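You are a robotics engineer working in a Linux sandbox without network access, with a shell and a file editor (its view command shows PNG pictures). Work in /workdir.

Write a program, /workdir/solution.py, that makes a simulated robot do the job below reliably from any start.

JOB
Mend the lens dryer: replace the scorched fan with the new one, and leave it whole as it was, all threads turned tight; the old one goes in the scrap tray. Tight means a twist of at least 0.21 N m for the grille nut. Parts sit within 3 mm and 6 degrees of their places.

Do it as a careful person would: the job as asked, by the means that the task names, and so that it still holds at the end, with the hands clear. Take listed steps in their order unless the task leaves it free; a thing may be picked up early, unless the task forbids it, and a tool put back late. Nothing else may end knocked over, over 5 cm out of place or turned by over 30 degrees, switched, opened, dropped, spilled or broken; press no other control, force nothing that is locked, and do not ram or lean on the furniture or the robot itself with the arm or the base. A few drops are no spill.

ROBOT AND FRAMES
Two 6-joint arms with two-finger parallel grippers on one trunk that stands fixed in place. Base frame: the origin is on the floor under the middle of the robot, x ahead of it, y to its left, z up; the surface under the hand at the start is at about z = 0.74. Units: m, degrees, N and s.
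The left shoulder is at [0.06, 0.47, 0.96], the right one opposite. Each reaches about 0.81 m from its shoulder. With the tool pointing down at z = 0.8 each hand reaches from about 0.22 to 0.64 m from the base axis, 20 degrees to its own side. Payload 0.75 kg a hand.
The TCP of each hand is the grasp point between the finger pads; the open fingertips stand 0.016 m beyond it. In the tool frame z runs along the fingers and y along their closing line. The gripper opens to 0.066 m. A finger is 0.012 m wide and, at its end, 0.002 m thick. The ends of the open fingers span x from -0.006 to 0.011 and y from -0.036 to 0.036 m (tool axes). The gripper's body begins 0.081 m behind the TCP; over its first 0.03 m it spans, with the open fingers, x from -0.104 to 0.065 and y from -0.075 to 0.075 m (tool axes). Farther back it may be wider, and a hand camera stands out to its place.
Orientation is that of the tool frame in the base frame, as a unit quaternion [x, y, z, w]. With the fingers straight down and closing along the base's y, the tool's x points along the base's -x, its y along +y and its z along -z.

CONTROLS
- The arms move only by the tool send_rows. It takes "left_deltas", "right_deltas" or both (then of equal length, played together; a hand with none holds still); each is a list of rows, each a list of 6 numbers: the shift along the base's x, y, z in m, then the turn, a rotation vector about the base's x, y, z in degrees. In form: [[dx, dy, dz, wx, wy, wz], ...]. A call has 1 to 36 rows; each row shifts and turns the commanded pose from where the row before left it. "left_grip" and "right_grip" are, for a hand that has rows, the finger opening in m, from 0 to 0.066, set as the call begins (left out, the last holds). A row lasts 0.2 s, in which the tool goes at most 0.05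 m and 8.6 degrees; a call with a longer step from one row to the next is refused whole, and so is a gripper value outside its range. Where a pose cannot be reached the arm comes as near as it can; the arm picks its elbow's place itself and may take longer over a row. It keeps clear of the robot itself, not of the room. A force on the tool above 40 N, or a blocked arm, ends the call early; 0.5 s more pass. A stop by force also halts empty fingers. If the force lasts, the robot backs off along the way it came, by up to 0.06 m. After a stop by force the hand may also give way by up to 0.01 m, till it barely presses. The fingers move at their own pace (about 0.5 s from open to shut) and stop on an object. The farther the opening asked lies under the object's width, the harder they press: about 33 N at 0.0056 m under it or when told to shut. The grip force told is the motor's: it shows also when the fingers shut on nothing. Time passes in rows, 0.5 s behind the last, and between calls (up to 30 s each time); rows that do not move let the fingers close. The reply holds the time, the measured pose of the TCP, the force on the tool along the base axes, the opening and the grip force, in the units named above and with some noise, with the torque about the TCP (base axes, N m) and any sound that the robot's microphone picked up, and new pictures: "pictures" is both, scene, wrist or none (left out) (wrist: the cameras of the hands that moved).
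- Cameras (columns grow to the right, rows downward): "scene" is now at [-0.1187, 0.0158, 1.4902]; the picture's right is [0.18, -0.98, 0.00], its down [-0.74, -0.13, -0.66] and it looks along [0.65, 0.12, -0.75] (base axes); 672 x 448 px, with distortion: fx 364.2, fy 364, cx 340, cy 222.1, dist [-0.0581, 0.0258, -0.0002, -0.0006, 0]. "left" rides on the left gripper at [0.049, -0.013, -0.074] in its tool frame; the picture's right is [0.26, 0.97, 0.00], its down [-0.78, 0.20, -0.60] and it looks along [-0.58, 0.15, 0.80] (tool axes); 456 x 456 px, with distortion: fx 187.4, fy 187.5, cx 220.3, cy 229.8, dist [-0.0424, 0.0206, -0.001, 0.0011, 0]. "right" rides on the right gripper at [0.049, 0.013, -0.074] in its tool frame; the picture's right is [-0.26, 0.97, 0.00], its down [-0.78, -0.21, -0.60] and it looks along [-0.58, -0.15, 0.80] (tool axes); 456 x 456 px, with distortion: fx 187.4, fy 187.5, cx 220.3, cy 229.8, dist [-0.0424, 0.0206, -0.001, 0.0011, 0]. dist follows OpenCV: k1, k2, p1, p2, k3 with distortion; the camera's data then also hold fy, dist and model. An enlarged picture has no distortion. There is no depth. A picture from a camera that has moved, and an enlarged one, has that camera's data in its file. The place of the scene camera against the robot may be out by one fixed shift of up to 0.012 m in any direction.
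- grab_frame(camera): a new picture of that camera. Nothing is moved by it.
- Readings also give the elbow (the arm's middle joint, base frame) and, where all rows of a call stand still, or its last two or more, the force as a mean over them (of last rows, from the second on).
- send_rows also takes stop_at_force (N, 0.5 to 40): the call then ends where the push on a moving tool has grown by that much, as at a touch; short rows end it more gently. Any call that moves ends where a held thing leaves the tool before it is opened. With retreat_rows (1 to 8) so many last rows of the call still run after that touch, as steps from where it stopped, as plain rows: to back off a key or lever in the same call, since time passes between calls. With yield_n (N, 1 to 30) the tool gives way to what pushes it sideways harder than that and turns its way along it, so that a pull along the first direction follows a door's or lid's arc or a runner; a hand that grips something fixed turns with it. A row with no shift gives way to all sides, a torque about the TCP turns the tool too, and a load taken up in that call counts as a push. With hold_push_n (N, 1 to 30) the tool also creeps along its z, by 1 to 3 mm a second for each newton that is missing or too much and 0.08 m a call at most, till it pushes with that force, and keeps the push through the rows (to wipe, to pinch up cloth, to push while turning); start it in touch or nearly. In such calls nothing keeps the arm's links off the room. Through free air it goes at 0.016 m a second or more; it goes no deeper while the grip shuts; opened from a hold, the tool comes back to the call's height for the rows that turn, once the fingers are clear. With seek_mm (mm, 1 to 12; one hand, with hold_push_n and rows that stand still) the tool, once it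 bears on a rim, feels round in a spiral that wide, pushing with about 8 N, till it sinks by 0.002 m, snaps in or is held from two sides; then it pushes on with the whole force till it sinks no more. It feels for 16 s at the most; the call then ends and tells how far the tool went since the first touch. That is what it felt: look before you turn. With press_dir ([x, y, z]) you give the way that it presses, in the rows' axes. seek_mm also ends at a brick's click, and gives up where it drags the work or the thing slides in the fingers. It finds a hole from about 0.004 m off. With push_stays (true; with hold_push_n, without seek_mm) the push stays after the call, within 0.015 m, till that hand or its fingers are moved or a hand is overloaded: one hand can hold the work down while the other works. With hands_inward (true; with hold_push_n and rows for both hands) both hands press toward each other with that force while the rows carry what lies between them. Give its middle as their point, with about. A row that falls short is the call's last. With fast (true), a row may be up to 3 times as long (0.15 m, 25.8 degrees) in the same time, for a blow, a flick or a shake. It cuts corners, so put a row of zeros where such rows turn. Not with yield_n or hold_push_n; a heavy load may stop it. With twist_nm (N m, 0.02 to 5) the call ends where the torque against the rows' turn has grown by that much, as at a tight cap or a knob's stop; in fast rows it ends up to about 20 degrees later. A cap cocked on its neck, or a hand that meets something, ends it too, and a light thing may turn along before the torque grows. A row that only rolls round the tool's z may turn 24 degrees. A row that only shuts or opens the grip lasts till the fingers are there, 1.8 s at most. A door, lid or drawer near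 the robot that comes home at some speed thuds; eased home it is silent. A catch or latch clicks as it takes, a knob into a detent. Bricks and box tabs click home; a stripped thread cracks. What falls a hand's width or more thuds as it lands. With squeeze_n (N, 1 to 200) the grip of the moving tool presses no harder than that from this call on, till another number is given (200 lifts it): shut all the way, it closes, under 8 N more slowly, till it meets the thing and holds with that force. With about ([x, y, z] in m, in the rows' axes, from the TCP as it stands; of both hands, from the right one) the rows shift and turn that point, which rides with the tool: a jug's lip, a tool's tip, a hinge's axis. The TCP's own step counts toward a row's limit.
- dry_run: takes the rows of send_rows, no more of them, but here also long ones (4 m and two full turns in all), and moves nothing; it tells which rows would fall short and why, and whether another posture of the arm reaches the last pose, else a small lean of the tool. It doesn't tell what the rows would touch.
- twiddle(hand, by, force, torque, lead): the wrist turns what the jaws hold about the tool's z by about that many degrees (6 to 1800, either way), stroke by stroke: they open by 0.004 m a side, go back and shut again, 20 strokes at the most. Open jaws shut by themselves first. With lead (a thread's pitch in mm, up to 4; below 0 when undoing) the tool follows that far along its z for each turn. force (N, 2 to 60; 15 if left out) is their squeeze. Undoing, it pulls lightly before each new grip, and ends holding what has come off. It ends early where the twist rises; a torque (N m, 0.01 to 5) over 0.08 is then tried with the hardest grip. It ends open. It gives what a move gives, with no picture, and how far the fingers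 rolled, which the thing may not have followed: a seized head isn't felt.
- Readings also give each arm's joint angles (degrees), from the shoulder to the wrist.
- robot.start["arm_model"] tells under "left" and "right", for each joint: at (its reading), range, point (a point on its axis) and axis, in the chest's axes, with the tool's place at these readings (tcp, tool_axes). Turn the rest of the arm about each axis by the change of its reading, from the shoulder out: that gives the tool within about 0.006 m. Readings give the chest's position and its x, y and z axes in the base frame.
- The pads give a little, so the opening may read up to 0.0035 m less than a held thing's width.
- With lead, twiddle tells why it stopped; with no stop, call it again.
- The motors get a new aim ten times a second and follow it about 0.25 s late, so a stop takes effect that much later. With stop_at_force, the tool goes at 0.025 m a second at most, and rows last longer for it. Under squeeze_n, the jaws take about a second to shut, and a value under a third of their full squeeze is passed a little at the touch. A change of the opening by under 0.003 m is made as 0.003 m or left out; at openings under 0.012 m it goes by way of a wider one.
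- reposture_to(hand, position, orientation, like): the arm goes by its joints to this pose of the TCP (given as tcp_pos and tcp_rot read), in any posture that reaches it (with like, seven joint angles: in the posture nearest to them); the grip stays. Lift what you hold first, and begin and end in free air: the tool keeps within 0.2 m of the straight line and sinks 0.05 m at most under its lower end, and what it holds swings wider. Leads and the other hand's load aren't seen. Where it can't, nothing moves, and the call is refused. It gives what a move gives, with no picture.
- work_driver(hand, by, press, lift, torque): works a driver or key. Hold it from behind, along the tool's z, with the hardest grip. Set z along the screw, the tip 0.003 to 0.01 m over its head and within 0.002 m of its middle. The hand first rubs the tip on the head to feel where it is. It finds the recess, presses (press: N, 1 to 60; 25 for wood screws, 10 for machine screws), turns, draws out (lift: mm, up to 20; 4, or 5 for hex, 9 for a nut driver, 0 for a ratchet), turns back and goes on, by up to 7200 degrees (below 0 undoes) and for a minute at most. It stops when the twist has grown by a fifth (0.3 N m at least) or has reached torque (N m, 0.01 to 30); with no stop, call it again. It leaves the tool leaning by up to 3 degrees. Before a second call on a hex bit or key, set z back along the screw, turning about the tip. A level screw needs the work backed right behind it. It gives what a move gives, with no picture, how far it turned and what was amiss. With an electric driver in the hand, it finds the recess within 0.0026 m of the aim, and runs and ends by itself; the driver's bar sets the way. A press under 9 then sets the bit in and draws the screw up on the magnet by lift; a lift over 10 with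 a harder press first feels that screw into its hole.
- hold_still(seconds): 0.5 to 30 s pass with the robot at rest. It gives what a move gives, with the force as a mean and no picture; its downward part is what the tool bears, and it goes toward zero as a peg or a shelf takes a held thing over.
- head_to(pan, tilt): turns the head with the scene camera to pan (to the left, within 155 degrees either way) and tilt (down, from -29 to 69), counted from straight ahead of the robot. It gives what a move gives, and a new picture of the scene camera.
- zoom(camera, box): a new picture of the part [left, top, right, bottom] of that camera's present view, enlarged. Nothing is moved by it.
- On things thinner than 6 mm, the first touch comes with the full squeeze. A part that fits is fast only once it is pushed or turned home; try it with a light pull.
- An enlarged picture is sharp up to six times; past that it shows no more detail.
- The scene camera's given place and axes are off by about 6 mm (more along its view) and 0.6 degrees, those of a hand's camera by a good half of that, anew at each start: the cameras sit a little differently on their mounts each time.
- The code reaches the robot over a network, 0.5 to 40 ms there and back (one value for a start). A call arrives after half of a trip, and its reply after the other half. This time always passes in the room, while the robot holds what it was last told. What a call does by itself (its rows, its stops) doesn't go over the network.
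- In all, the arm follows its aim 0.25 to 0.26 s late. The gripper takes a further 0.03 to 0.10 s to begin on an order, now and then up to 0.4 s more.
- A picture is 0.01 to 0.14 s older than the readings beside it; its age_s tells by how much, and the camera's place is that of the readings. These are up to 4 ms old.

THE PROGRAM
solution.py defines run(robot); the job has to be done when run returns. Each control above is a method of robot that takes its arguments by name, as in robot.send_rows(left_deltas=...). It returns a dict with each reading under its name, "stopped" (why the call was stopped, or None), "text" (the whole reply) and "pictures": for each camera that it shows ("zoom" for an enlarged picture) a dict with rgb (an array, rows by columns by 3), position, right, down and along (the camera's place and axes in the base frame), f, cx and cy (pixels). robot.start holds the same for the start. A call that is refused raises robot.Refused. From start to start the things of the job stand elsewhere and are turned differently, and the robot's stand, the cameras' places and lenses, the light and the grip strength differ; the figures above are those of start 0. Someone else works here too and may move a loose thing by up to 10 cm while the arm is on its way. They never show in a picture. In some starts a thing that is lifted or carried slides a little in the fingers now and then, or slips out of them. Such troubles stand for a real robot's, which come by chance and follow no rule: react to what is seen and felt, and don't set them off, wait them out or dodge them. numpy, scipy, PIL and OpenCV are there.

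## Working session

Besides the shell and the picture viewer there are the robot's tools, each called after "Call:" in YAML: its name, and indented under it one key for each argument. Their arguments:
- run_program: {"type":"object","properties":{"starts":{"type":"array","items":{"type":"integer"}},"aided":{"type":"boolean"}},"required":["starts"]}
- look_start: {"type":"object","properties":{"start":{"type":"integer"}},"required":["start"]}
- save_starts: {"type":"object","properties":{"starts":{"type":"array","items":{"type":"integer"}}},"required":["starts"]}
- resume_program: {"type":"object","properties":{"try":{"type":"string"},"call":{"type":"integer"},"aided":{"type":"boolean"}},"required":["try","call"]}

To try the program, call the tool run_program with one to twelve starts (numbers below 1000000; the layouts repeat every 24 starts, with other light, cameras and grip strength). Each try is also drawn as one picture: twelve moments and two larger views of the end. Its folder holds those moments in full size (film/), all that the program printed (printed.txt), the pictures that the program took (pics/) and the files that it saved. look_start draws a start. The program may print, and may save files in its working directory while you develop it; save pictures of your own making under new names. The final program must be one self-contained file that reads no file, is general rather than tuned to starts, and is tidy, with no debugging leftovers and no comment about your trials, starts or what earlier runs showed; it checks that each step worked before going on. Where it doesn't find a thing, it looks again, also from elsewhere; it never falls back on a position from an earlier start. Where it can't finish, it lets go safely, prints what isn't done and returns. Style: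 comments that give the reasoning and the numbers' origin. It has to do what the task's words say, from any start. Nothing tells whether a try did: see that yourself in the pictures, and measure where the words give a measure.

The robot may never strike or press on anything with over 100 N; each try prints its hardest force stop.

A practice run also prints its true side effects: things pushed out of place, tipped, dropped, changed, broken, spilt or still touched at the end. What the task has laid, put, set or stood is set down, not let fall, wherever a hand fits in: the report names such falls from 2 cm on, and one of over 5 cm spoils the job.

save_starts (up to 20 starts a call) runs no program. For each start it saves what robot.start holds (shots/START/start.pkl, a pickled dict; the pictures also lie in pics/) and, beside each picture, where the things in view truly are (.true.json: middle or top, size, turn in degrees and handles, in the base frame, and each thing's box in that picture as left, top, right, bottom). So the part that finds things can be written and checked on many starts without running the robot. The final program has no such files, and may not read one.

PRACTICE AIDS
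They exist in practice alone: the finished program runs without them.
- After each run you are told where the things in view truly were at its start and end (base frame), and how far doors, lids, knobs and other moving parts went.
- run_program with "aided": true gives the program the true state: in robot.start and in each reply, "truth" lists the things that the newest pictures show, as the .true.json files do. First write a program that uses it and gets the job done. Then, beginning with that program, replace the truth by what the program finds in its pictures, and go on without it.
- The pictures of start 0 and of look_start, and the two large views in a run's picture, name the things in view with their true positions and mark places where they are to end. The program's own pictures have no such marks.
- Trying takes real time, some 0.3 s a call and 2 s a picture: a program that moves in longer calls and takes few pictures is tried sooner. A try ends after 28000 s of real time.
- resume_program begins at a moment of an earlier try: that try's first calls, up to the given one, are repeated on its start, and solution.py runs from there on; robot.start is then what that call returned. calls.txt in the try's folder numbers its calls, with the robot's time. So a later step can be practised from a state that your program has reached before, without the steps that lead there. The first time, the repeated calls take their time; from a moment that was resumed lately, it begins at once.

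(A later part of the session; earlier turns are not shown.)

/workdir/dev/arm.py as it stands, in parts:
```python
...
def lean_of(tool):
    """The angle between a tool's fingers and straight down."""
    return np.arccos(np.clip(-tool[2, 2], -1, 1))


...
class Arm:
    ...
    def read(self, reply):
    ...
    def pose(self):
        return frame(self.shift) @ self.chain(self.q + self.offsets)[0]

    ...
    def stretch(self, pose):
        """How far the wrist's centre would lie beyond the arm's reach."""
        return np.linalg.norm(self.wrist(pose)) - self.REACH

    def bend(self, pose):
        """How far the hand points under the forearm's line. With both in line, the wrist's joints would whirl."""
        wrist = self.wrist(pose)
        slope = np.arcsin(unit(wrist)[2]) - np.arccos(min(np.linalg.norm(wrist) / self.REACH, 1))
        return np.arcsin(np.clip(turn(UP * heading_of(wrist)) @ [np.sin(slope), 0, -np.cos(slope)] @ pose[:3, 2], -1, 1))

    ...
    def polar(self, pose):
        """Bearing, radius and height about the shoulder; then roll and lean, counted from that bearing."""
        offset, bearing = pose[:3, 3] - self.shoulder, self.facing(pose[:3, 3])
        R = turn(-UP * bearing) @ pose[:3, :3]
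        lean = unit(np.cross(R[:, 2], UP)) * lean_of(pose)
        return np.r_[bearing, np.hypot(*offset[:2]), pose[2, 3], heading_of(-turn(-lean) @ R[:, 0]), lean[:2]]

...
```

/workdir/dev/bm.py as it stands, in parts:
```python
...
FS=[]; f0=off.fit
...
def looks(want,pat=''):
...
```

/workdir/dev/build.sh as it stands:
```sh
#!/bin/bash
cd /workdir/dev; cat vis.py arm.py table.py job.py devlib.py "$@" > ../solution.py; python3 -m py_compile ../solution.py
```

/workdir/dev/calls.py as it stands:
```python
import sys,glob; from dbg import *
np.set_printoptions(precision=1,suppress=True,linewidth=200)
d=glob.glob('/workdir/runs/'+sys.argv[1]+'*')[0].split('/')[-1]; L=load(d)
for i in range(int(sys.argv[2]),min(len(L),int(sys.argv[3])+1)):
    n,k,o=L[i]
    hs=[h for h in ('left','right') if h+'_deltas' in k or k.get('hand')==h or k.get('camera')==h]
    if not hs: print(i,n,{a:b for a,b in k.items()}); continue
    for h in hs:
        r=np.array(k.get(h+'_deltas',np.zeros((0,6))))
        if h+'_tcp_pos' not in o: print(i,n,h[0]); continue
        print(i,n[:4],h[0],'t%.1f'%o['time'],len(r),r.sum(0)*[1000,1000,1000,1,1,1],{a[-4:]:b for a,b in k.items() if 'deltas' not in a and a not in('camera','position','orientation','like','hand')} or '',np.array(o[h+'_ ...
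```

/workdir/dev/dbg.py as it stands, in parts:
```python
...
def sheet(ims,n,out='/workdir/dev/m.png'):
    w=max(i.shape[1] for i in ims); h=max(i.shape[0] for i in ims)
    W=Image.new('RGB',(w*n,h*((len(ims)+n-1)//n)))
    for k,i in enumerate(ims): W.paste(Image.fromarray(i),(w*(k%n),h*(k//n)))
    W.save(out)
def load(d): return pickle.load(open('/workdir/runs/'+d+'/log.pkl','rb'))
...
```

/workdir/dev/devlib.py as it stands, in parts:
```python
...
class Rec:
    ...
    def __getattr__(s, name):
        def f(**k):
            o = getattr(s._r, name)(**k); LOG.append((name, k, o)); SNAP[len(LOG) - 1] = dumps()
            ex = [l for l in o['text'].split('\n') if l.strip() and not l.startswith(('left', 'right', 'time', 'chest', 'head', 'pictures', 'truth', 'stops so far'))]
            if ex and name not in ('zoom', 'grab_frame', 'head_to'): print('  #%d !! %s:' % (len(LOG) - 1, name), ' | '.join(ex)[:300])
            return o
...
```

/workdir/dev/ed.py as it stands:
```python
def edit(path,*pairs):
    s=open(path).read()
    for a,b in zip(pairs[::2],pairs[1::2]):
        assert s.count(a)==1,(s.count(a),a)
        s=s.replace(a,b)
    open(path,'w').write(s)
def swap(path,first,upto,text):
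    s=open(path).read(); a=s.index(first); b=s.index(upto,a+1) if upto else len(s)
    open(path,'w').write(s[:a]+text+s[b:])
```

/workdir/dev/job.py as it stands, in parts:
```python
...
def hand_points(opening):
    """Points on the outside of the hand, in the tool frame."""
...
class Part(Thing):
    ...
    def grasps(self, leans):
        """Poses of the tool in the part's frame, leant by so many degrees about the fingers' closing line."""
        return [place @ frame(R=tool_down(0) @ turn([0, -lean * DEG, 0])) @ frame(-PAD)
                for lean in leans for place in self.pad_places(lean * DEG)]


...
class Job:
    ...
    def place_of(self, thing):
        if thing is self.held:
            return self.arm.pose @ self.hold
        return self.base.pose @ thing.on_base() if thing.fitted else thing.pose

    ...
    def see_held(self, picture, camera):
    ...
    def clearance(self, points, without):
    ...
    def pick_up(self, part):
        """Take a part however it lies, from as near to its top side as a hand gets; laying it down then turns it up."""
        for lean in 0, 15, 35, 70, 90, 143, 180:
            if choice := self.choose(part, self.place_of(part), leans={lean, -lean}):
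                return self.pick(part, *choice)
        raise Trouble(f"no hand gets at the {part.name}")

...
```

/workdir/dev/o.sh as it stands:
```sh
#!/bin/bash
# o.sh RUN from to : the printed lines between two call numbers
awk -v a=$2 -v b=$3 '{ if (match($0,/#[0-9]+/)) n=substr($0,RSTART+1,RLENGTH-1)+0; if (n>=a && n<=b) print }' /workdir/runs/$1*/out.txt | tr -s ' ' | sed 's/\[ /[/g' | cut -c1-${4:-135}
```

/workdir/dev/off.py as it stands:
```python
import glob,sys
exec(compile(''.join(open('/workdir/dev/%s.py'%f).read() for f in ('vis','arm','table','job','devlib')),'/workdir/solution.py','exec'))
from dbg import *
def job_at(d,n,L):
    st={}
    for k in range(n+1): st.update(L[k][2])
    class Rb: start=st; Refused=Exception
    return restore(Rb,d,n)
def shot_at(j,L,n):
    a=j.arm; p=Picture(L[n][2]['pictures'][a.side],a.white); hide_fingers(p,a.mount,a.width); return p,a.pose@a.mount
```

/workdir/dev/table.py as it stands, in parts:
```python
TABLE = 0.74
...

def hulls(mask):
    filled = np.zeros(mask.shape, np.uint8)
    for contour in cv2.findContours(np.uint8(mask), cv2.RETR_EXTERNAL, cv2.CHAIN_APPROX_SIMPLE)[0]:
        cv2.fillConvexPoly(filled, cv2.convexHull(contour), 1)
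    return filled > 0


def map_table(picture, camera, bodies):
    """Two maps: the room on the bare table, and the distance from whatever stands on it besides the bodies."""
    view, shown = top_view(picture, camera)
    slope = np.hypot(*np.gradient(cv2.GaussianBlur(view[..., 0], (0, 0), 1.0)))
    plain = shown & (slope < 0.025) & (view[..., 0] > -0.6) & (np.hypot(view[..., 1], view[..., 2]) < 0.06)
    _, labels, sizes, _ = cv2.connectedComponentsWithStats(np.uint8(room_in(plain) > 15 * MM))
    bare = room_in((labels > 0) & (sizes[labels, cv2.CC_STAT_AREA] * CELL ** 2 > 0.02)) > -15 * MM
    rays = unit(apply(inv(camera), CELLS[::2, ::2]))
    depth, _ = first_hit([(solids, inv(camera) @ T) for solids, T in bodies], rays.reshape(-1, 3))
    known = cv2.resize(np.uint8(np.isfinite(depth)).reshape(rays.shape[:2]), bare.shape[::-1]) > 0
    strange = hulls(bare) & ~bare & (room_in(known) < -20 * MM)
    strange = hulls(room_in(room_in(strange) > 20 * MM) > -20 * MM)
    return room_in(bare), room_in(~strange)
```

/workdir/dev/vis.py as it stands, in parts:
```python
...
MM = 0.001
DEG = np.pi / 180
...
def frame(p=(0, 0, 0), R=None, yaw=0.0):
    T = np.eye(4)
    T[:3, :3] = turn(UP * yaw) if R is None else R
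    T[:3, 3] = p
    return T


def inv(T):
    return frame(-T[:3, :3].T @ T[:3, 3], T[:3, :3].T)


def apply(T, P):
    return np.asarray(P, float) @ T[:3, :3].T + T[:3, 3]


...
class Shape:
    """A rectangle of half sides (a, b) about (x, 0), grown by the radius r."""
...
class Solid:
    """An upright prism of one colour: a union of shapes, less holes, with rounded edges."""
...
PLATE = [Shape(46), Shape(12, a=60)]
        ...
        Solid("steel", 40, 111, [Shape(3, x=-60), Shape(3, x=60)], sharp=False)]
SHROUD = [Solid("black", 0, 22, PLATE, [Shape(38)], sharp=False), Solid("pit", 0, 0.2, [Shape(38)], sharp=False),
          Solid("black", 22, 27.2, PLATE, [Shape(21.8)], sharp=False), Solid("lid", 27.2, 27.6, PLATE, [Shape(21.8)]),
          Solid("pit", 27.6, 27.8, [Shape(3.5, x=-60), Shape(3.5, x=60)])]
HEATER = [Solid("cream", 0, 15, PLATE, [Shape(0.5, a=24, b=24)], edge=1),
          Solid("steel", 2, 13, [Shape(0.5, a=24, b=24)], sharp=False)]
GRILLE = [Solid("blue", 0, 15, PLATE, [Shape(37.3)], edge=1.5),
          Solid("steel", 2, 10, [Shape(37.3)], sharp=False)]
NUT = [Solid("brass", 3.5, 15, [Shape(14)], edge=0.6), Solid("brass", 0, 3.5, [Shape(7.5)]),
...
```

View /workdir/dev/m.png

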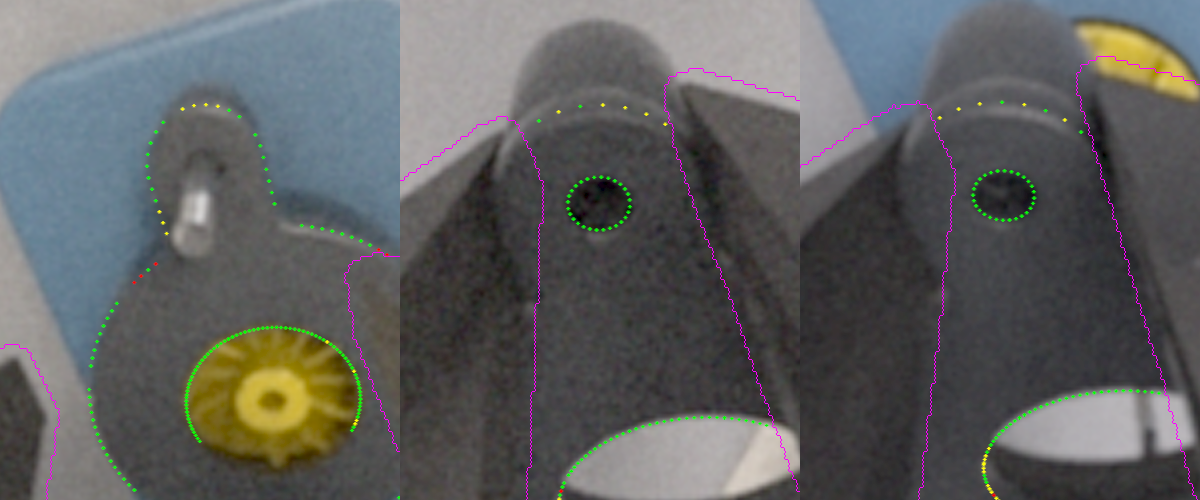

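```bash
cd /workdir/dev; cat > e27.py <<'E'
from bm import *
import re
new=list(SHROUD); foot=[Solid("black",0,22,PLATE,edge=1.5)]; foot[0].holes=[Shape(38)]
ear=[Solid("black",0,22,[Shape(12,x=-60),Shape(12,x=60)],edge=1.5)]
ent={}
for f in glob.glob('/workdir/runs/03[78]*/out.txt'):
    for m in re.finditer(r'#(\d+) entered',open(f).read()): ent[f.split('start')[1].split('/')[0]+':'+m[1]]=1
for name,sol in (('old',[Solid("black",0,28,PLATE,edge=1.5)]),('new',new),('ear',new+ear)):
    R=[]; last=None; sh=[]
    for tag_,kind,j,th,p,cam,share in looks(lambda d,n,k,name:'shroud' in name and k=='held'):
        th.solids=sol; d,n=tag_.split(':'); n=int(n)
        if last and last[0]==d and n-last[1]<14 and np.abs(last[2]-j.hold)[:3,:3].max()<.3: j.hold=last[2]
        j.see_held(p,cam); last=d,n,j.hold; sh.append(FS[0].share)
        if tag_ in ent:
            T=inv(j.base.pose@th.seat)@j.place_of(th); P=apply(T,th.holes); P[:,0]-=np.sign(P[:,0])*.06
            P=P[np.argsort(np.linalg.norm(apply(j.hold,th.holes),axis=1))]; P[:,2]=0
            R.append((P@(inv(j.arm.pose)@j.base.pose)[:3,:3].T)[:,:2].ravel()/MM)
    R=np.array(R); print(name,len(R),R.mean(0),R.std(0),np.sort(sh)[:4]*100)
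E
python3 e27.py
```

```text
old 13 [ 0.5 -0.1  0.5 -0.3] [0.5 0.6 0.5 0.5] [63.8 63.9 64.1 65.1]
new 13 [ 1.6  0.2  1.6 -0.3] [0.8 0.6 0.8 0.7] [70.7 71.4 73.6 74.2]
ear 13 [ 0.2  0.1  0.2 -0.3] [0.7 0.5 0.7 0.7] [66.1 75.0 75.2 76.0]
```

```bash
cd /workdir/dev; cat > e20.py <<'E'
from ed import *
swap('vis.py','SHROUD = [','HEATER = [','''SHROUD = [Solid("black", 0, 22, PLATE, [Shape(38)], sharp=False),
          Solid("black", 0, 22, [Shape(12, x=-60), Shape(12, x=60)], edge=1.5),
          Solid("black", 22, 27.2, PLATE, [Shape(21.8)], sharp=False),
          Solid("lid", 27.2, 27.6, PLATE, [Shape(21.8)]),
          Solid("pit", 0, 0.2, [Shape(38)], sharp=False),
          Solid("pit", 27.6, 27.8, [Shape(3.5, x=-60), Shape(3.5, x=60)])]
''')
E
python3 e20.py; python3 e25.py; ./o.sh 038_start105 215 240 125; python3 calls.py 038_start105 228 236 | cut -c1-150
```

```text
held 81 median 0.85 (was 0.93) 101:355=0.66 107:352=0.75 64:272=0.76 104:340=0.77 107:350=0.77 55:361=0.77 55:259=0.77
   dev median 1.1 101:355=10.9 101:366=8.7 107:348=8.2 72:262=8.0 72:364=6.5 97:382=5.5 64:350=5.3
see 62 median 0.87 (was 0.69) 101:336=0.11 102:308=0.28 101:374=0.67 108:333=0.78 97:360=0.81 104:328=0.81 106:314=0.82
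   dev median 0.0 102:308=27.7 101:336=18.9 109:345=0.1 102:369=0.1 107:343=0.1 98:271=0.1 97:357=0.0
seat 12 median 0.91 (was 0.97) 109:394=0.82 75:376=0.84 64:377=0.85 106:343=0.85 107:370=0.89 97:404=0.90 100:342=0.92
   dev median 0.7 108:361=1.4 75:376=1.3 98:366=1.2 107:370=0.9 104:366=0.8 106:343=0.8 109:394=0.7
 #219 gripped l [322.8 64.5 828.2] tilt [0.2 -0.5] az -66.4 F [1.0 -1.4 -0.8] Tz 0.00 w 23.1
 #220 draw l [322.8 64.7 838.8] tilt [0.1 -0.4] az -66.3 F [1.0 -1.3 -4.9] Tz 0.04 w 23.1
 #221 draw l [322.3 65.0 850.9] tilt [0.1 -0.4] az -66.4 F [0.1 0.0 -4.7] Tz 0.03 w 23.1
 #222 draw l [322.7 64.6 862.4] tilt [0.1 -0.4] az -66.4 F [-0.1 -0.3 -5.3] Tz 0.03 w 23.1
 #223 draw l [322.8 64.7 873.8] tilt [0.1 -0.4] az -66.4 F [0.0 -0.8 -5.1] Tz 0.05 w 23.1
 #224 draw l [322.7 64.5 877.1] tilt [0.1 -0.3] az -66.4 F [0.4 -0.8 -4.7] Tz 0.08 w 23.1
 #225 held heater plate 0.93/75 pad at [-0.2 0.4 -0.1] [-0.3 0.1 0.3] org [-54.3 0.1 21.2] ax [-0.1 -0.2]
 #225 see dryer 0.96/169 [344.2 13.8 -0.3] y-66.5 tilt [0.0 0.2] 
 #225 drawn [-0.2 0.7 48.5 -0.2 0.1 48.5] tilt [-0.0 -0.3] F [0.4 -0.8 -4.7] w23.1
#225 STEP put_down heater plate t335
find scrap tray (192, 1.0, array([-0.0, -0.1]))
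find new fan (132, 1.0, array([0.0, 0.0]))
find top grille (225, 0.97, array([-2.0, -1.1]))
find first grille nut (140, 0.94, array([0.2, -0.0]))
find second grille nut (141, 0.86, array([0.1, -0.2]))
 #228 held heater plate 0.84/68 pad at [-0.3 -0.0 0.4] [-0.1 -0.1 -0.1] org [-54.6 0.1 21.4] ax [0.0 -0.4]
 #231 sink l [428.7 213.5 768.0] tilt [-0.5 -0.0] az -66.1 F [-1.3 3.4 5.2] Tz 0.06 w 23.1
 #232 sink l [428.6 213.5 764.7] tilt [-0.5 0.0] az -66.1 F [-2.5 3.0 5.4] Tz 0.06 w 23.1
 #233 sink l [428.6 213.6 762.5] tilt [-0.6 0.0] az -66.1 F [-2.4 2.8 6.8] Tz 0.04 w 23.1
 #234 sink l [428.8 213.5 761.7] tilt [-0.5 0.0] az -66.1 F [-3.5 4.4 11.0] Tz 0.10 w 23.1
 laid at 0.3
 #237 see heater plate 0.45/74 [453.7 162.6 1.3] y-64.1 tilt [-0.5 -0.2] 
#237 TROUBLE
Trouble: the heater plate is not where it was.
find dryer (322, 0.93, array([-0.8, 1.7]))
find scrap tray (192, 1.0, array([-0.1, -0.1]))
find new fan (132, 1.0, array([0.1, -0.1]))
find top grille (225, 0.97, array([-0.0, 0.0]))
find first grille nut (141, 0.95, array([0.0, 0.0]))
find second grille nut (141, 0.86, array([-0.1, 0.3]))
228 grab_frame l
229 send l t341.8 7 [  -0.1   -4.9 -113.7    0.     0.2   -0.7]  [427.5 224.7 778.7] F [0.5, -0.2, 0.8] T [0.12, 0.09, 0.0] w23.1 q6 -33.6 
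230 send l t342.9 3 [  0.1  -0.3 -11.   -0.    0.   -0. ]  [428.5 223.9 770.5] F [-1.9, 2.3, 5.5] T [-0.18, -0.02, 0.06] w23.1 q6 -33.6 
231 send l t343.6 1 [ 0.1 -0.  -3.   0.   0.  -0. ]  [428.4 223.8 767.8] F [-1.3, 3.4, 5.2] T [-0.19, -0.03, 0.06] w23.1 q6 -33.6 
232 send l t344.3 1 [ 0.1 -0.  -3.  -0.   0.  -0. ]  [428.4 223.8 764.5] F [-2.5, 3.0, 5.4] T [-0.22, -0.05, 0.06] w23.1 q6 -33.6 
233 send l t345.0 1 [ 0.1 -0.  -3.  -0.   0.  -0. ]  [428.4 223.9 762.2] F [-2.4, 2.8, 6.8] T [-0.24, -0.01, 0.04] w23.1 q6 -33.6 
234 send l t345.8 1 [ 0. -0. -3. -0.  0. -0.]  [428.7 223.7 761.4] F [-3.5, 4.4, 11.0] T [-0.06, 0.11, 0.1] w23.1 q6 -33.6 
235 send l t347.5 1 [0. 0. 0. 0. 0. 0.] {'grip': 0.045} [428.3 223.4 761.5] F [2.2, -1.7, 0.5] T [0.08, 0.03, 0.07] w45.1 q6 -33.7 
236 send l t348.8 4 [ 8.6 -4.4 62.9 -1.3 -2.1  0.4]  [431.3 222.6 805.2] F [1.7, 0.0, -4.0] T [-0.12, -0.05, -0.07] w45.1 q6 -33.5 
```

```bash
cd /workdir/dev; cat > p.py <<'E'
from dbg import *
import sys,glob
# p.py RUN:call ... : the raw pictures
ims=[]; c={}
for a in sys.argv[1:]:
    r,n=a.split(':'); d=glob.glob('/workdir/runs/'+r+'*')[0].split('/')[-1]
    if d not in c: c={d:load(d)}
    im=list(c[d][int(n)][2]['pictures'].values())[0]['rgb']; w=im.shape[1]
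    if w>600: im=im[:,(w-448)//2:(w+448)//2]
    im=cv2.resize(im,(400,400),interpolation=cv2.INTER_AREA); cv2.putText(im,a,(3,14),0,0.5,(0,255,255)); ims.append(im)
sheet(ims,min(3,len(ims)))
E
python3 p.py 038_start105:226 038_start105:228 038_start105:237; ./o.sh 038_start110 78 157 150 | grep -v "^find" | head -50
```

```text
 #78 gripped l [317.2 29.6 869.3] tilt [-0.3 0.1] az -60.1 F [0.0 -0.8 1.2] Tz -0.07 w 26.1
 #79 draw l [316.9 30.5 875.5] tilt [-0.6 0.7] az -59.6 F [1.1 -0.2 -4.1] Tz -0.09 w 26.1
 #80 draw l [316.3 31.6 881.5] tilt [-0.7 0.8] az -59.6 F [0.2 0.5 -4.5] Tz -0.09 w 27.0
 #81 held first grille nut 0.99/103 pad at [0.8 -0.3 0.3] [0.3 0.6 -0.0] org [-0.3 0.2 25.0] ax [-0.3 -0.3]
 #81 see dryer 0.92/207 [327.0 89.4 0.2] y81.7 tilt [-0.2 -0.1] 
 #81 drawn [1.7 1.9 18.4] tilt [-1.0 -0.9] F [0.2 0.5 -4.5] w27.0
#81 STEP put_down first grille nut t145
 #83 !! send_rows: stopped in row 1 (left hand): the held thing left the tool; the commanded pose is now the measured one
#83 TROUBLE
Trouble: the left arm was stopped: stopped in row 1 (left hand): the held thing left the tool; the commanded pose is now the measured one.
#89 STEP locate first grille nut t156
 #91 see dryer 0.90/275 [326.8 89.6 0.1] y81.9 tilt [-0.1 -0.1] 
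 lift -0.29 cant 0.0 (0.00) [0.0 0.0] first grille nut
 confirm 38 0.97/142 0.97/144
 facing 0.90 step [16.4 19.8 38.7]
 #95 located first grille nut [297.7 60.3 846.2] axis [-8.0 -5.9 -99.5] True 
#95 STEP pick_up first grille nut t182
 #98 see first grille nut 0.90/145 [298.5 59.7 114.3] y-0.2 tilt [-4.3 -2.9] 
 #101 gripped l [299.2 52.9 858.9] tilt [-3.7 32.3] az -93.0 F [-4.1 7.4 -0.3] Tz -0.07 w 26.1
 #102 held first grille nut 0.92/102 pad at [0.5 0.1 0.4] [-0.8 1.1 -0.6] org [3.4 -0.3 8.0] ax [-33.7 1.2]
 #102 see dryer 0.88/245 [328.1 89.1 1.2] y81.8 tilt [-0.5 -0.3] 
 #102 drawn [28.0 24.2 15.4] tilt [-2.6 3.5] F [-4.1 7.4 -0.3] w26.1
#102 STEP put_down first grille nut t193
 #105 held first grille nut 0.87/90 pad at [0.5 -0.1 -0.3] [-0.5 -0.1 -0.4] org [3.9 -0.4 7.7] ax [-33.8 1.9]
 #108 sink l [294.3 255.2 772.5] tilt [-24.2 -25.9] az -160.8 F [-3.3 0.6 2.6] Tz -0.02 w 26.1
 #109 sink l [294.0 255.7 769.3] tilt [-24.3 -25.9] az -160.8 F [-3.7 0.7 2.8] Tz -0.03 w 26.1
 #110 sink l [293.9 256.0 766.8] tilt [-24.3 -25.9] az -160.8 F [-3.7 1.4 2.6] Tz -0.04 w 26.1
 #111 sink l [294.4 255.9 766.0] tilt [-24.2 -25.9] az -160.8 F [-3.8 1.9 6.9] Tz 0.01 w 26.1
 #112 sink l [295.5 255.3 765.1] tilt [-24.3 -25.9] az -160.9 F [-6.4 3.0 13.3] Tz 0.01 w 26.1
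 laid at -1.0
#114 STEP locate first grille nut t211
 confirm 70 0.97/135 0.90/141
 facing 0.28 step [2.1 3.6 5.6]
 #118 located first grille nut [296.2 248.8 751.4] axis [-81.6 -57.8 1.0] True 
#118 STEP pick_up first grille nut t236
 #121 see first grille nut 0.96/146 [301.7 250.7 13.5] y-50.2 tilt [-46.8 -33.1] 
 #124 gripped l [291.7 241.6 766.0] tilt [12.0 16.2] az 32.8 F [1.6 -1.4 -0.5] Tz 0.07 w 26.1
#124 STEP put_down first grille nut t248
 #126 !! send_rows: stopped in row 7 (left hand): the held thing left the tool; the commanded pose is now the measured one
#126 TROUBLE
Trouble: the left arm was stopped: stopped in row 7 (left hand): the held thing left the tool; the commanded pose is now the measured one.
#132 STEP locate first grille nut t261
 confirm 58 0.83/131 0.96/133
 facing 0.03 step [10.9 18.1 35.2]
 #136 located first grille nut [295.5 190.0 751.6] axis [-40.9 91.3 -0.5] True 
#136 STEP pick_up first grille nut t284
#136 TROUBLE
Trouble: no hand gets at the first grille nut.
#142 STEP pick_up first grille nut t293
#142 TROUBLE
```

View /workdir/dev/m.png

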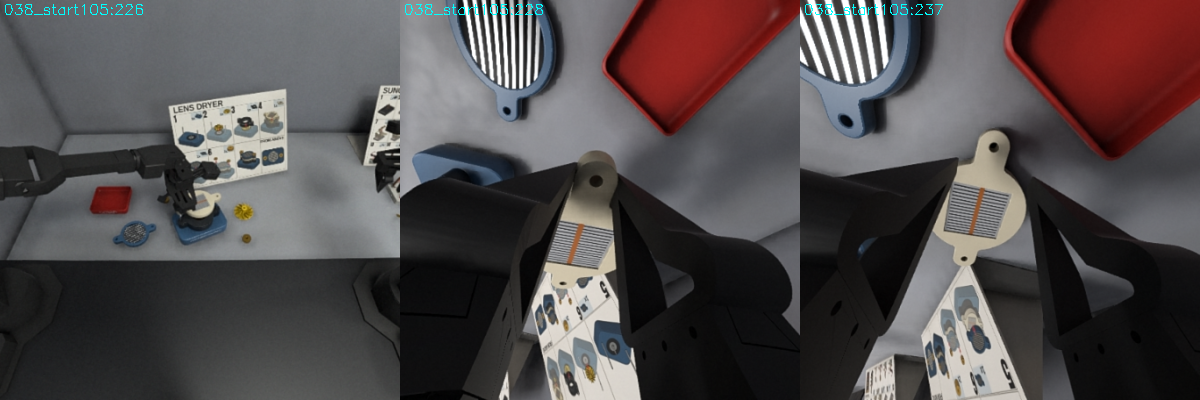

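```bash
cd /workdir/dev; grep -E "see (first|second)|^find (first|second)|STEP" ../runs/038_start105/out.txt | head -16 | cut -c1-110; cat > e28.py <<'E'
from off import *
d='038_start110'; L=load(d); j=job_at(d,141,L); nut=j.nuts[0]; print(nut.pose*[1,1,1,1000], j.base.pose[:2,3]*1000)
for arm in j.arms:
  for lean in (0,15,35,70,90,143):
    for g in nut.grasps([lean,-lean]):
      for yaw in np.arange(0,360,15)*DEG:
        tool=nut.pose@frame(yaw=yaw)@g
        if lean_of(tool)<40*DEG:
            pts=apply(tool,hand_points(nut.opening))
            print(arm.side,lean,'lean %.0f roll %.0f stretch %.0f bend %.0f gap %.1f z %.1f x %.0f'%(lean_of(tool)/DEG,arm.polar(tool)[3]/DEG,arm.stretch(tool)/MM,arm.bend(tool)/DEG,j.clearance(pts,[nut])/MM,(pts[:,2].min()-TABLE)/MM,pts[:,0].min()/MM))
  break
E
python3 e28.py
```

```text
#8 STEP unscrew second grille nut t22
#88 STEP put_down second grille nut t144
   #99 see second grille nut 1.00/152 [ 287.5 -137.1    1.7] y-112.2 tilt [-0.2  0.1] 
#99 STEP unscrew first grille nut t156
#176 STEP put_down first grille nut t281
find second grille nut (141, 0.86, array([ 2.3, -0.0]))
   #188 see first grille nut 0.97/148 [448.7 137.4   0.5] y-51.5 tilt [-0.2  0.1] 
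#188 STEP pick_up top grille t294
#199 STEP put_down top grille t306
find first grille nut (142, 0.95, array([ 274.7, -251.7]))
find second grille nut (141, 0.86, array([-0.1,  0.1]))
#209 STEP pick_up heater plate t318
#225 STEP put_down heater plate t335
find first grille nut (140, 0.94, array([ 0.2, -0.0]))
find second grille nut (141, 0.86, array([ 0.1, -0.2]))
find first grille nut (141, 0.95, array([0.0, 0.0]))Traceback (most recent call last):
  File "/workdir/dev/e28.py", line 2, in <module>
    d='038_start110'; L=load(d); j=job_at(d,141,L); nut=j.nuts[0]; print(nut.pose*[1,1,1,1000], j.base.pose[:2,3]*1000)
                                                                                                ~~~~~~~~~~~^^^^^^
TypeError: 'NoneType' object is not subscriptable
```

```bash
cd /workdir/dev; sed -i 's/job_at(d,141,L)/job_at(d,137,L)/' e28.py; python3 e28.py; cat > e29.py <<'E'
from off import *
ims=[]
for f in sorted(glob.glob('cache/038*.pkl')):
    room,lee=pickle.load(open(f,'rb'))['maps']; im=np.zeros(room.shape+(3,),np.uint8); im[hulls(room>0)]=(90,90,90); im[room>0]=(220,220,220); im[lee<0]=(200,0,0)
    ims.append(cv2.resize(im[::-1,::-1],None,fx=.6,fy=.6))
sheet(ims,4)
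E
python3 e29.py
```

```text
[[  -0.1    0.9   -0.4  298.6]
 [  -0.0    0.4    0.9  183.0]
 [   1.0    0.1   -0.0  754.0]
 [   0.0    0.0    0.0 1000.0]] [327.1  89.3]
left 70 lean 40 roll 158 stretch -333 bend -4 gap 8.3 z -7.2 x 95
left 70 lean 28 roll 161 stretch -335 bend -1 gap 10.2 z -1.5 x 136
left 70 lean 21 roll 163 stretch -325 bend 5 gap 5.0 z 5.3 x 184
left 70 lean 22 roll 165 stretch -306 bend 13 gap 5.5 z 3.1 x 209
left 70 lean 31 roll 168 stretch -279 bend 20 gap 5.5 z -3.4 x 231
left 70 lean 21 roll -17 stretch -323 bend 5 gap 13.4 z 4.3 x 183
left 70 lean 22 roll -15 stretch -304 bend 13 gap 9.6 z 2.1 x 200
left 70 lean 31 roll -12 stretch -278 bend 21 gap 9.6 z -4.3 x 220
left 70 lean 40 roll -21 stretch -332 bend -4 gap 10.5 z -8.0 x 95
left 70 lean 28 roll -19 stretch -333 bend -1 gap 12.3 z -2.4 x 136
left 90 lean 35 roll 165 stretch -261 bend 25 gap -3.3 z -5.4 x 113
left 90 lean 20 roll 165 stretch -263 bend 29 gap -4.1 z 0.6 x 160
left 90 lean 5 roll 164 stretch -254 bend 35 gap -7.1 z 7.5 x 201
left 90 lean 10 roll 164 stretch -238 bend 41 gap -8.7 z 5.3 x 224
left 90 lean 25 roll 163 stretch -215 bend 46 gap -8.3 z -1.4 x 251
left 90 lean 40 roll 163 stretch -188 bend 49 gap -6.5 z -7.0 x 270
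left 90 lean 5 roll -16 stretch -252 bend 35 gap -3.7 z 7.5 x 193
left 90 lean 10 roll -16 stretch -236 bend 41 gap -7.4 z 5.3 x 214
left 90 lean 25 roll -17 stretch -213 bend 46 gap -8.0 z -1.4 x 234
left 90 lean 40 roll -17 stretch -186 bend 49 gap 1.2 z -7.0 x 257
left 90 lean 35 roll -15 stretch -259 bend 26 gap -4.1 z -5.4 x 114
left 90 lean 20 roll -15 stretch -261 bend 30 gap -0.3 z 0.6 x 161
```

View /workdir/dev/m.png

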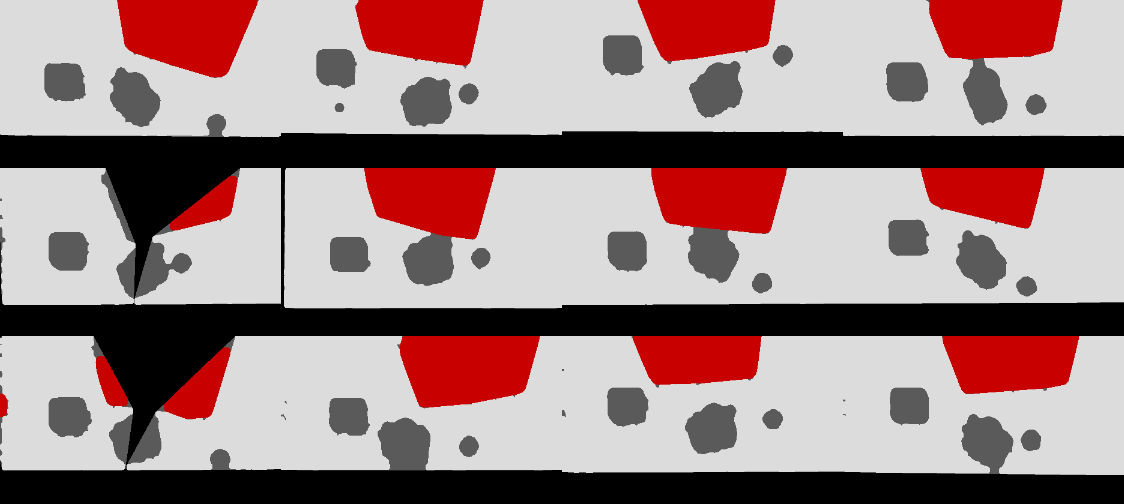

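```bash
cd /workdir/dev; cat > e20.py <<'E'
from ed import *
edit('table.py','''def hulls(mask):
    filled = np.zeros(mask.shape, np.uint8)
    for contour in cv2.findContours(np.uint8(mask), cv2.RETR_EXTERNAL, cv2.CHAIN_APPROX_SIMPLE)[0]:
''','''def hulls(mask, joint=False):
    """The convex hull of each piece of a mask, or of all pieces together."""
    filled = np.zeros(mask.shape, np.uint8)
    contours = cv2.findContours(np.uint8(mask), cv2.RETR_EXTERNAL, cv2.CHAIN_APPROX_SIMPLE)[0]
    for contour in [np.vstack(contours)] if joint and contours else contours:
''','hulls(bare) & ~bare','hulls(bare, joint=True) & ~bare')
edit('job.py','for lean in 0, 15, 35, 70, 90, 143, 180:','for lean in 0, 15, 35, 70, 80, 90, 100, 110, 143, 160, 180:')
E
python3 e20.py; ./o.sh 038_start100 344 348 120 | grep -v find; python3 calls.py 038_start100 345 350 | cut -c1-130;  ./o.sh 038_start107 384 441 110 | grep -vE "^find|held|see dryer|sink l|draw l"; grep offsets ../runs/038_start100/out.txt
```

```text
 #344 see heater plate 0.89/180 [424.6 -198.6 -0.6] y63.9 tilt [-0.4 -0.6] 
 #346 see heater plate 0.83/141 [426.6 -198.5 0.2] y64.2 tilt [-1.1 -1.1] 
#348 TROUBLE
Trouble: the fingers met something on their way to the heater plate.
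345 send r t491.9 7 [   0.1    0.7 -112.5   -0.4    0.8    0.7]  [ 397.7 -256.3  778.1] F [1.5, 0.5, 3.1] T [-0.01, 0.04, 0.01] w4
346 grab_frame r
347 send r t493.5 5 [  1.9   0.7 -22.    0.7  -0.5   0.3]  [ 398.8 -255.9  756.3] F [-0.4, 0.1, 8.6] T [-0.09, 0.27, 0.0] w45.1 q6
348 send r t494.3 1 [ 1.1  1.2  0.   0.4 -0.3  0.1]  [ 399.  -255.9  756.1] F [-1.4, -0.4, 10.7] T [-0.06, 0.5, 0.0] w45.5 q6 -34.
349 send r t495.0 1 [0. 0. 0. 0. 0. 0.]  [ 399.  -255.9  756.1] F [-1.3, -0.4, 13.1] T [-0.09, 0.57, 0.04] w45.5 q6 -34.2 
350 send r t495.8 1 [0. 0. 0. 0. 0. 0.] {'grip': 0.05} [ 400.7 -256.8  756. ] F [0.1, 0.9, 10.7] T [-0.1, 0.48, 0.05] w50.0 q6 -34
 #393 aligned [-0.7 0.5 43.9 -0.7 0.6 44.5] tilt [-0.3 0.1] F [-2.3 -2.4 -0.3] w23.2
 #394 sink [0.5 0.3 43.3 0.5 0.3 44.7] tilt [-0.6 0.1] F [0.3 2.2 1.2] w23.2
 #395 sink [0.6 0.1 41.8 0.6 0.1 43.1] tilt [-0.6 0.2] F [0.1 0.9 1.7] w23.2
 #396 sink [-0.4 -0.0 39.3 -0.5 0.1 40.2] tilt [-0.5 0.3] F [2.5 3.9 2.1] w23.2
 #398 entered [-0.6 -0.1 34.9 -0.7 0.1 35.9] tilt [-0.5 0.5] F [1.0 3.2 2.3] w23.2
 #399 down [-0.2 0.0 26.5 -0.2 0.2 27.8] tilt [-0.6 0.5] F [0.9 2.9 9.5] w23.2
 #399 borne [-0.2 0.0 26.5 -0.2 0.2 27.8] tilt [-0.6 0.5] F [0.9 2.9 9.5] w23.2
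 lift 0.10 cant 0.7 (0.12) [0.1 0.1] heater plate
#403 TROUBLE
Trouble: the heater plate has not gone down to its place.
#409 STEP locate heater plate t556
 lift -0.02 cant 0.7 (0.12) [0.2 0.2] heater plate
 confirm 72 1.00/202 0.86/208
 #415 located heater plate [404.8 -16.5 845.9] axis [0.5 1.9 100.0] True 
#415 STEP pick_up heater plate t593
 #418 see heater plate 0.96/155 [404.2 -14.8 95.7] y61.4 tilt [-0.1 -1.0] 
 #421 gripped r [377.1 -62.4 855.4] tilt [0.2 0.8] az 61.5 F [0.9 2.7 -0.8] Tz 0.06 w 23.2
 #422 draw r [377.1 -62.7 864.2] tilt [-0.1 0.6] az 61.4 F [1.2 0.5 -6.8] Tz 0.04 w 23.2
 #423 draw r [376.9 -62.8 875.4] tilt [-0.3 0.4] az 61.4 F [0.2 0.5 -5.2] Tz 0.02 w 23.2
 #424 drawn [-0.4 1.2 46.8 -0.4 0.3 47.2] tilt [-0.2 -0.8] F [0.2 0.5 -5.2] w23.2
#424 STEP put_down heater plate t610
 #430 sink r [284.1 -399.0 766.6] tilt [0.1 -0.4] az 60.8 F [-1.2 0.0 1.1] Tz 0.04 w 23.2
 #431 sink r [284.2 -398.9 763.2] tilt [0.1 -0.4] az 60.8 F [-0.7 -0.7 0.9] Tz -0.02 w 23.2
 #432 sink r [284.5 -398.9 760.4] tilt [0.1 -0.4] az 60.7 F [-0.2 -0.4 2.3] Tz -0.02 w 23.2
 #433 sink r [284.9 -398.8 757.6] tilt [0.3 -0.3] az 60.8 F [-1.9 -0.9 5.1] Tz -0.04 w 23.2
 #434 sink r [285.2 -398.7 755.4] tilt [0.4 -0.3] az 60.8 F [-1.4 0.9 9.0] Tz 0.03 w 23.2
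 laid at -5.6
 #437 see heater plate 0.86/151 [311.2 -351.9 -1.9] y60.0 tilt [-0.4 -0.3] 
#437 STEP bring heater plate t625
 #439 see heater plate 0.84/172 [311.1 -353.2 -2.2] y60.3 tilt [-0.4 -0.4] 
 #441 see heater plate 0.09/13 [316.9 -358.2 -0.3] y58.9 tilt [0.0 0.1] 
#441 TROUBLE
Trouble: the heater plate is not where it was.
   offsets [ 0.0  0.0  0.0 -2.2  1.5  0.8] [-0.1 -1.1  0.8]
   offsets [ 0.0  0.0  0.0  2.1 -1.1  1.9] [1.8 0.8 3.6]
```

```bash
cd /workdir/dev; python3 e21.py 038 | sed 's/ tilt.*//; s/start//; s/stretch //; s/ r,t//g' | tr -s ' ' | awk '{s=$0; gsub(/[][]/," ",s); n=split(s,a," "); if (a[n]>4||a[n]<-4||a[n-1]<-12) print}'; ./o.sh 038_start104 8 90 100 | grep -E "turned|see dryer|STEP" | awk 'NR>3' | sed 's/tilt.*F/F/; s/tilt.*//' | paste - - | head -8
```

```text
100 unscrl n7 -92 e [0.9 0.1] tcp [-2.0 0.9] nut [-14.4 2.0]
101 unscrl n7 -115 e [1.2 0.2] tcp [-2.1 1.1] nut [-13.1 2.4]
104 unscrl n7 -32 e [1.3 0.2] tcp [-1.0 1.3] nut [-16.1 9.0]
104 screwl n7 -57 e [1.7 0.2] tcp [-2.8 -0.3] nut [-19.3 8.0]
106 unscrr n7 -57 e [ 1.8 -0.0] tcp [-2.5 1.9] nut [-12.9 2.1]
106 screwl n7 -72 e [1.3 0.3] tcp [-0.8 -0.7] nut [-12.7 -0.6]
106 screwr n7 -59 e [ 2.0 -0.0] tcp [-3.1 -1.1] nut [-30.8 4.6]
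107 unscrl n7 -29 e [ 1.6 -0.3] tcp [-1.9 1.6] nut [-16.1 3.5]
107 screwl n7 -23 e [ 1.2 -0.0] tcp [1.0 0.7] nut [-2.0 4.2]
108 unscrl n7 -72 e [1.5 0.2] tcp [-1.2 0.5] nut [-14.0 0.8]
108 screwl n7 -88 e [1.3 0.2] tcp [-2.2 -0.7] nut [-22.0 2.5]
110 unscrl n7 -90 e [ 1.5 -0.0] tcp [0.1 0.2] nut [-2.8 -4.5]
97 screwr n7 -70 e [1.2 0.1] tcp [-1.3 0.2] nut [-19.2 6.8]
98 unscrl n7 -101 e [ 1.8 -0.2] tcp [-3.0 1.7] nut [-21.3 1.2]
98 screwl n7 -121 e [ 1.5 -0.4] tcp [-2.0 -1.1] nut [-20.8 -6.0]
98 screwr n7 -74 e [1.4 0.3] tcp [-0.4 -0.4] nut [-10.6 5.7]
 #14 see dryer 0.84/379 [379.7 22.1 0.4] y23.8 	 #16 see dryer 0.88/400 [379.4 21.6 0.7] y23.6 
 #21 turned l [434.9 43.6 864.0] F [4.0 -5.9 0.7] Tz -0.07 w 26.6	 #24 see dryer 0.87/376 [379.7 22.1 0.6] y23.7 
 #33 turned l [433.2 49.7 866.3] F [0.2 1.0 3.1] Tz -0.14 w 25.8	 #36 see dryer 0.90/373 [380.2 23.9 0.6] y25.0 
 #42 turned l [434.3 47.8 866.6] F [8.9 -8.6 1.9] Tz -0.10 w 26.0	 #45 see dryer 0.87/370 [379.9 23.7 0.6] y25.2 
 #52 turned l [432.3 55.4 864.1] F [4.4 -3.1 5.6] Tz -0.17 w 26.0	 #55 see dryer 0.87/387 [379.5 27.4 0.7] y28.2 
 #59 turned l [432.9 53.5 865.7] F [9.5 -9.5 3.4] Tz -0.09 w 26.0	 #62 see dryer 0.92/400 [379.6 27.3 0.5] y28.3 
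 #68 turned l [431.5 57.8 866.4] F [6.5 -6.3 3.3] Tz -0.13 w 26.0	 #71 see dryer 0.92/406 [379.5 29.4 0.6] y29.9 
 #80 turned l [430.4 63.1 870.9] F [5.8 -4.7 4.8] Tz -0.09 w 25.8	 #83 see dryer 0.93/417 [379.4 32.1 0.5] y31.9 
```

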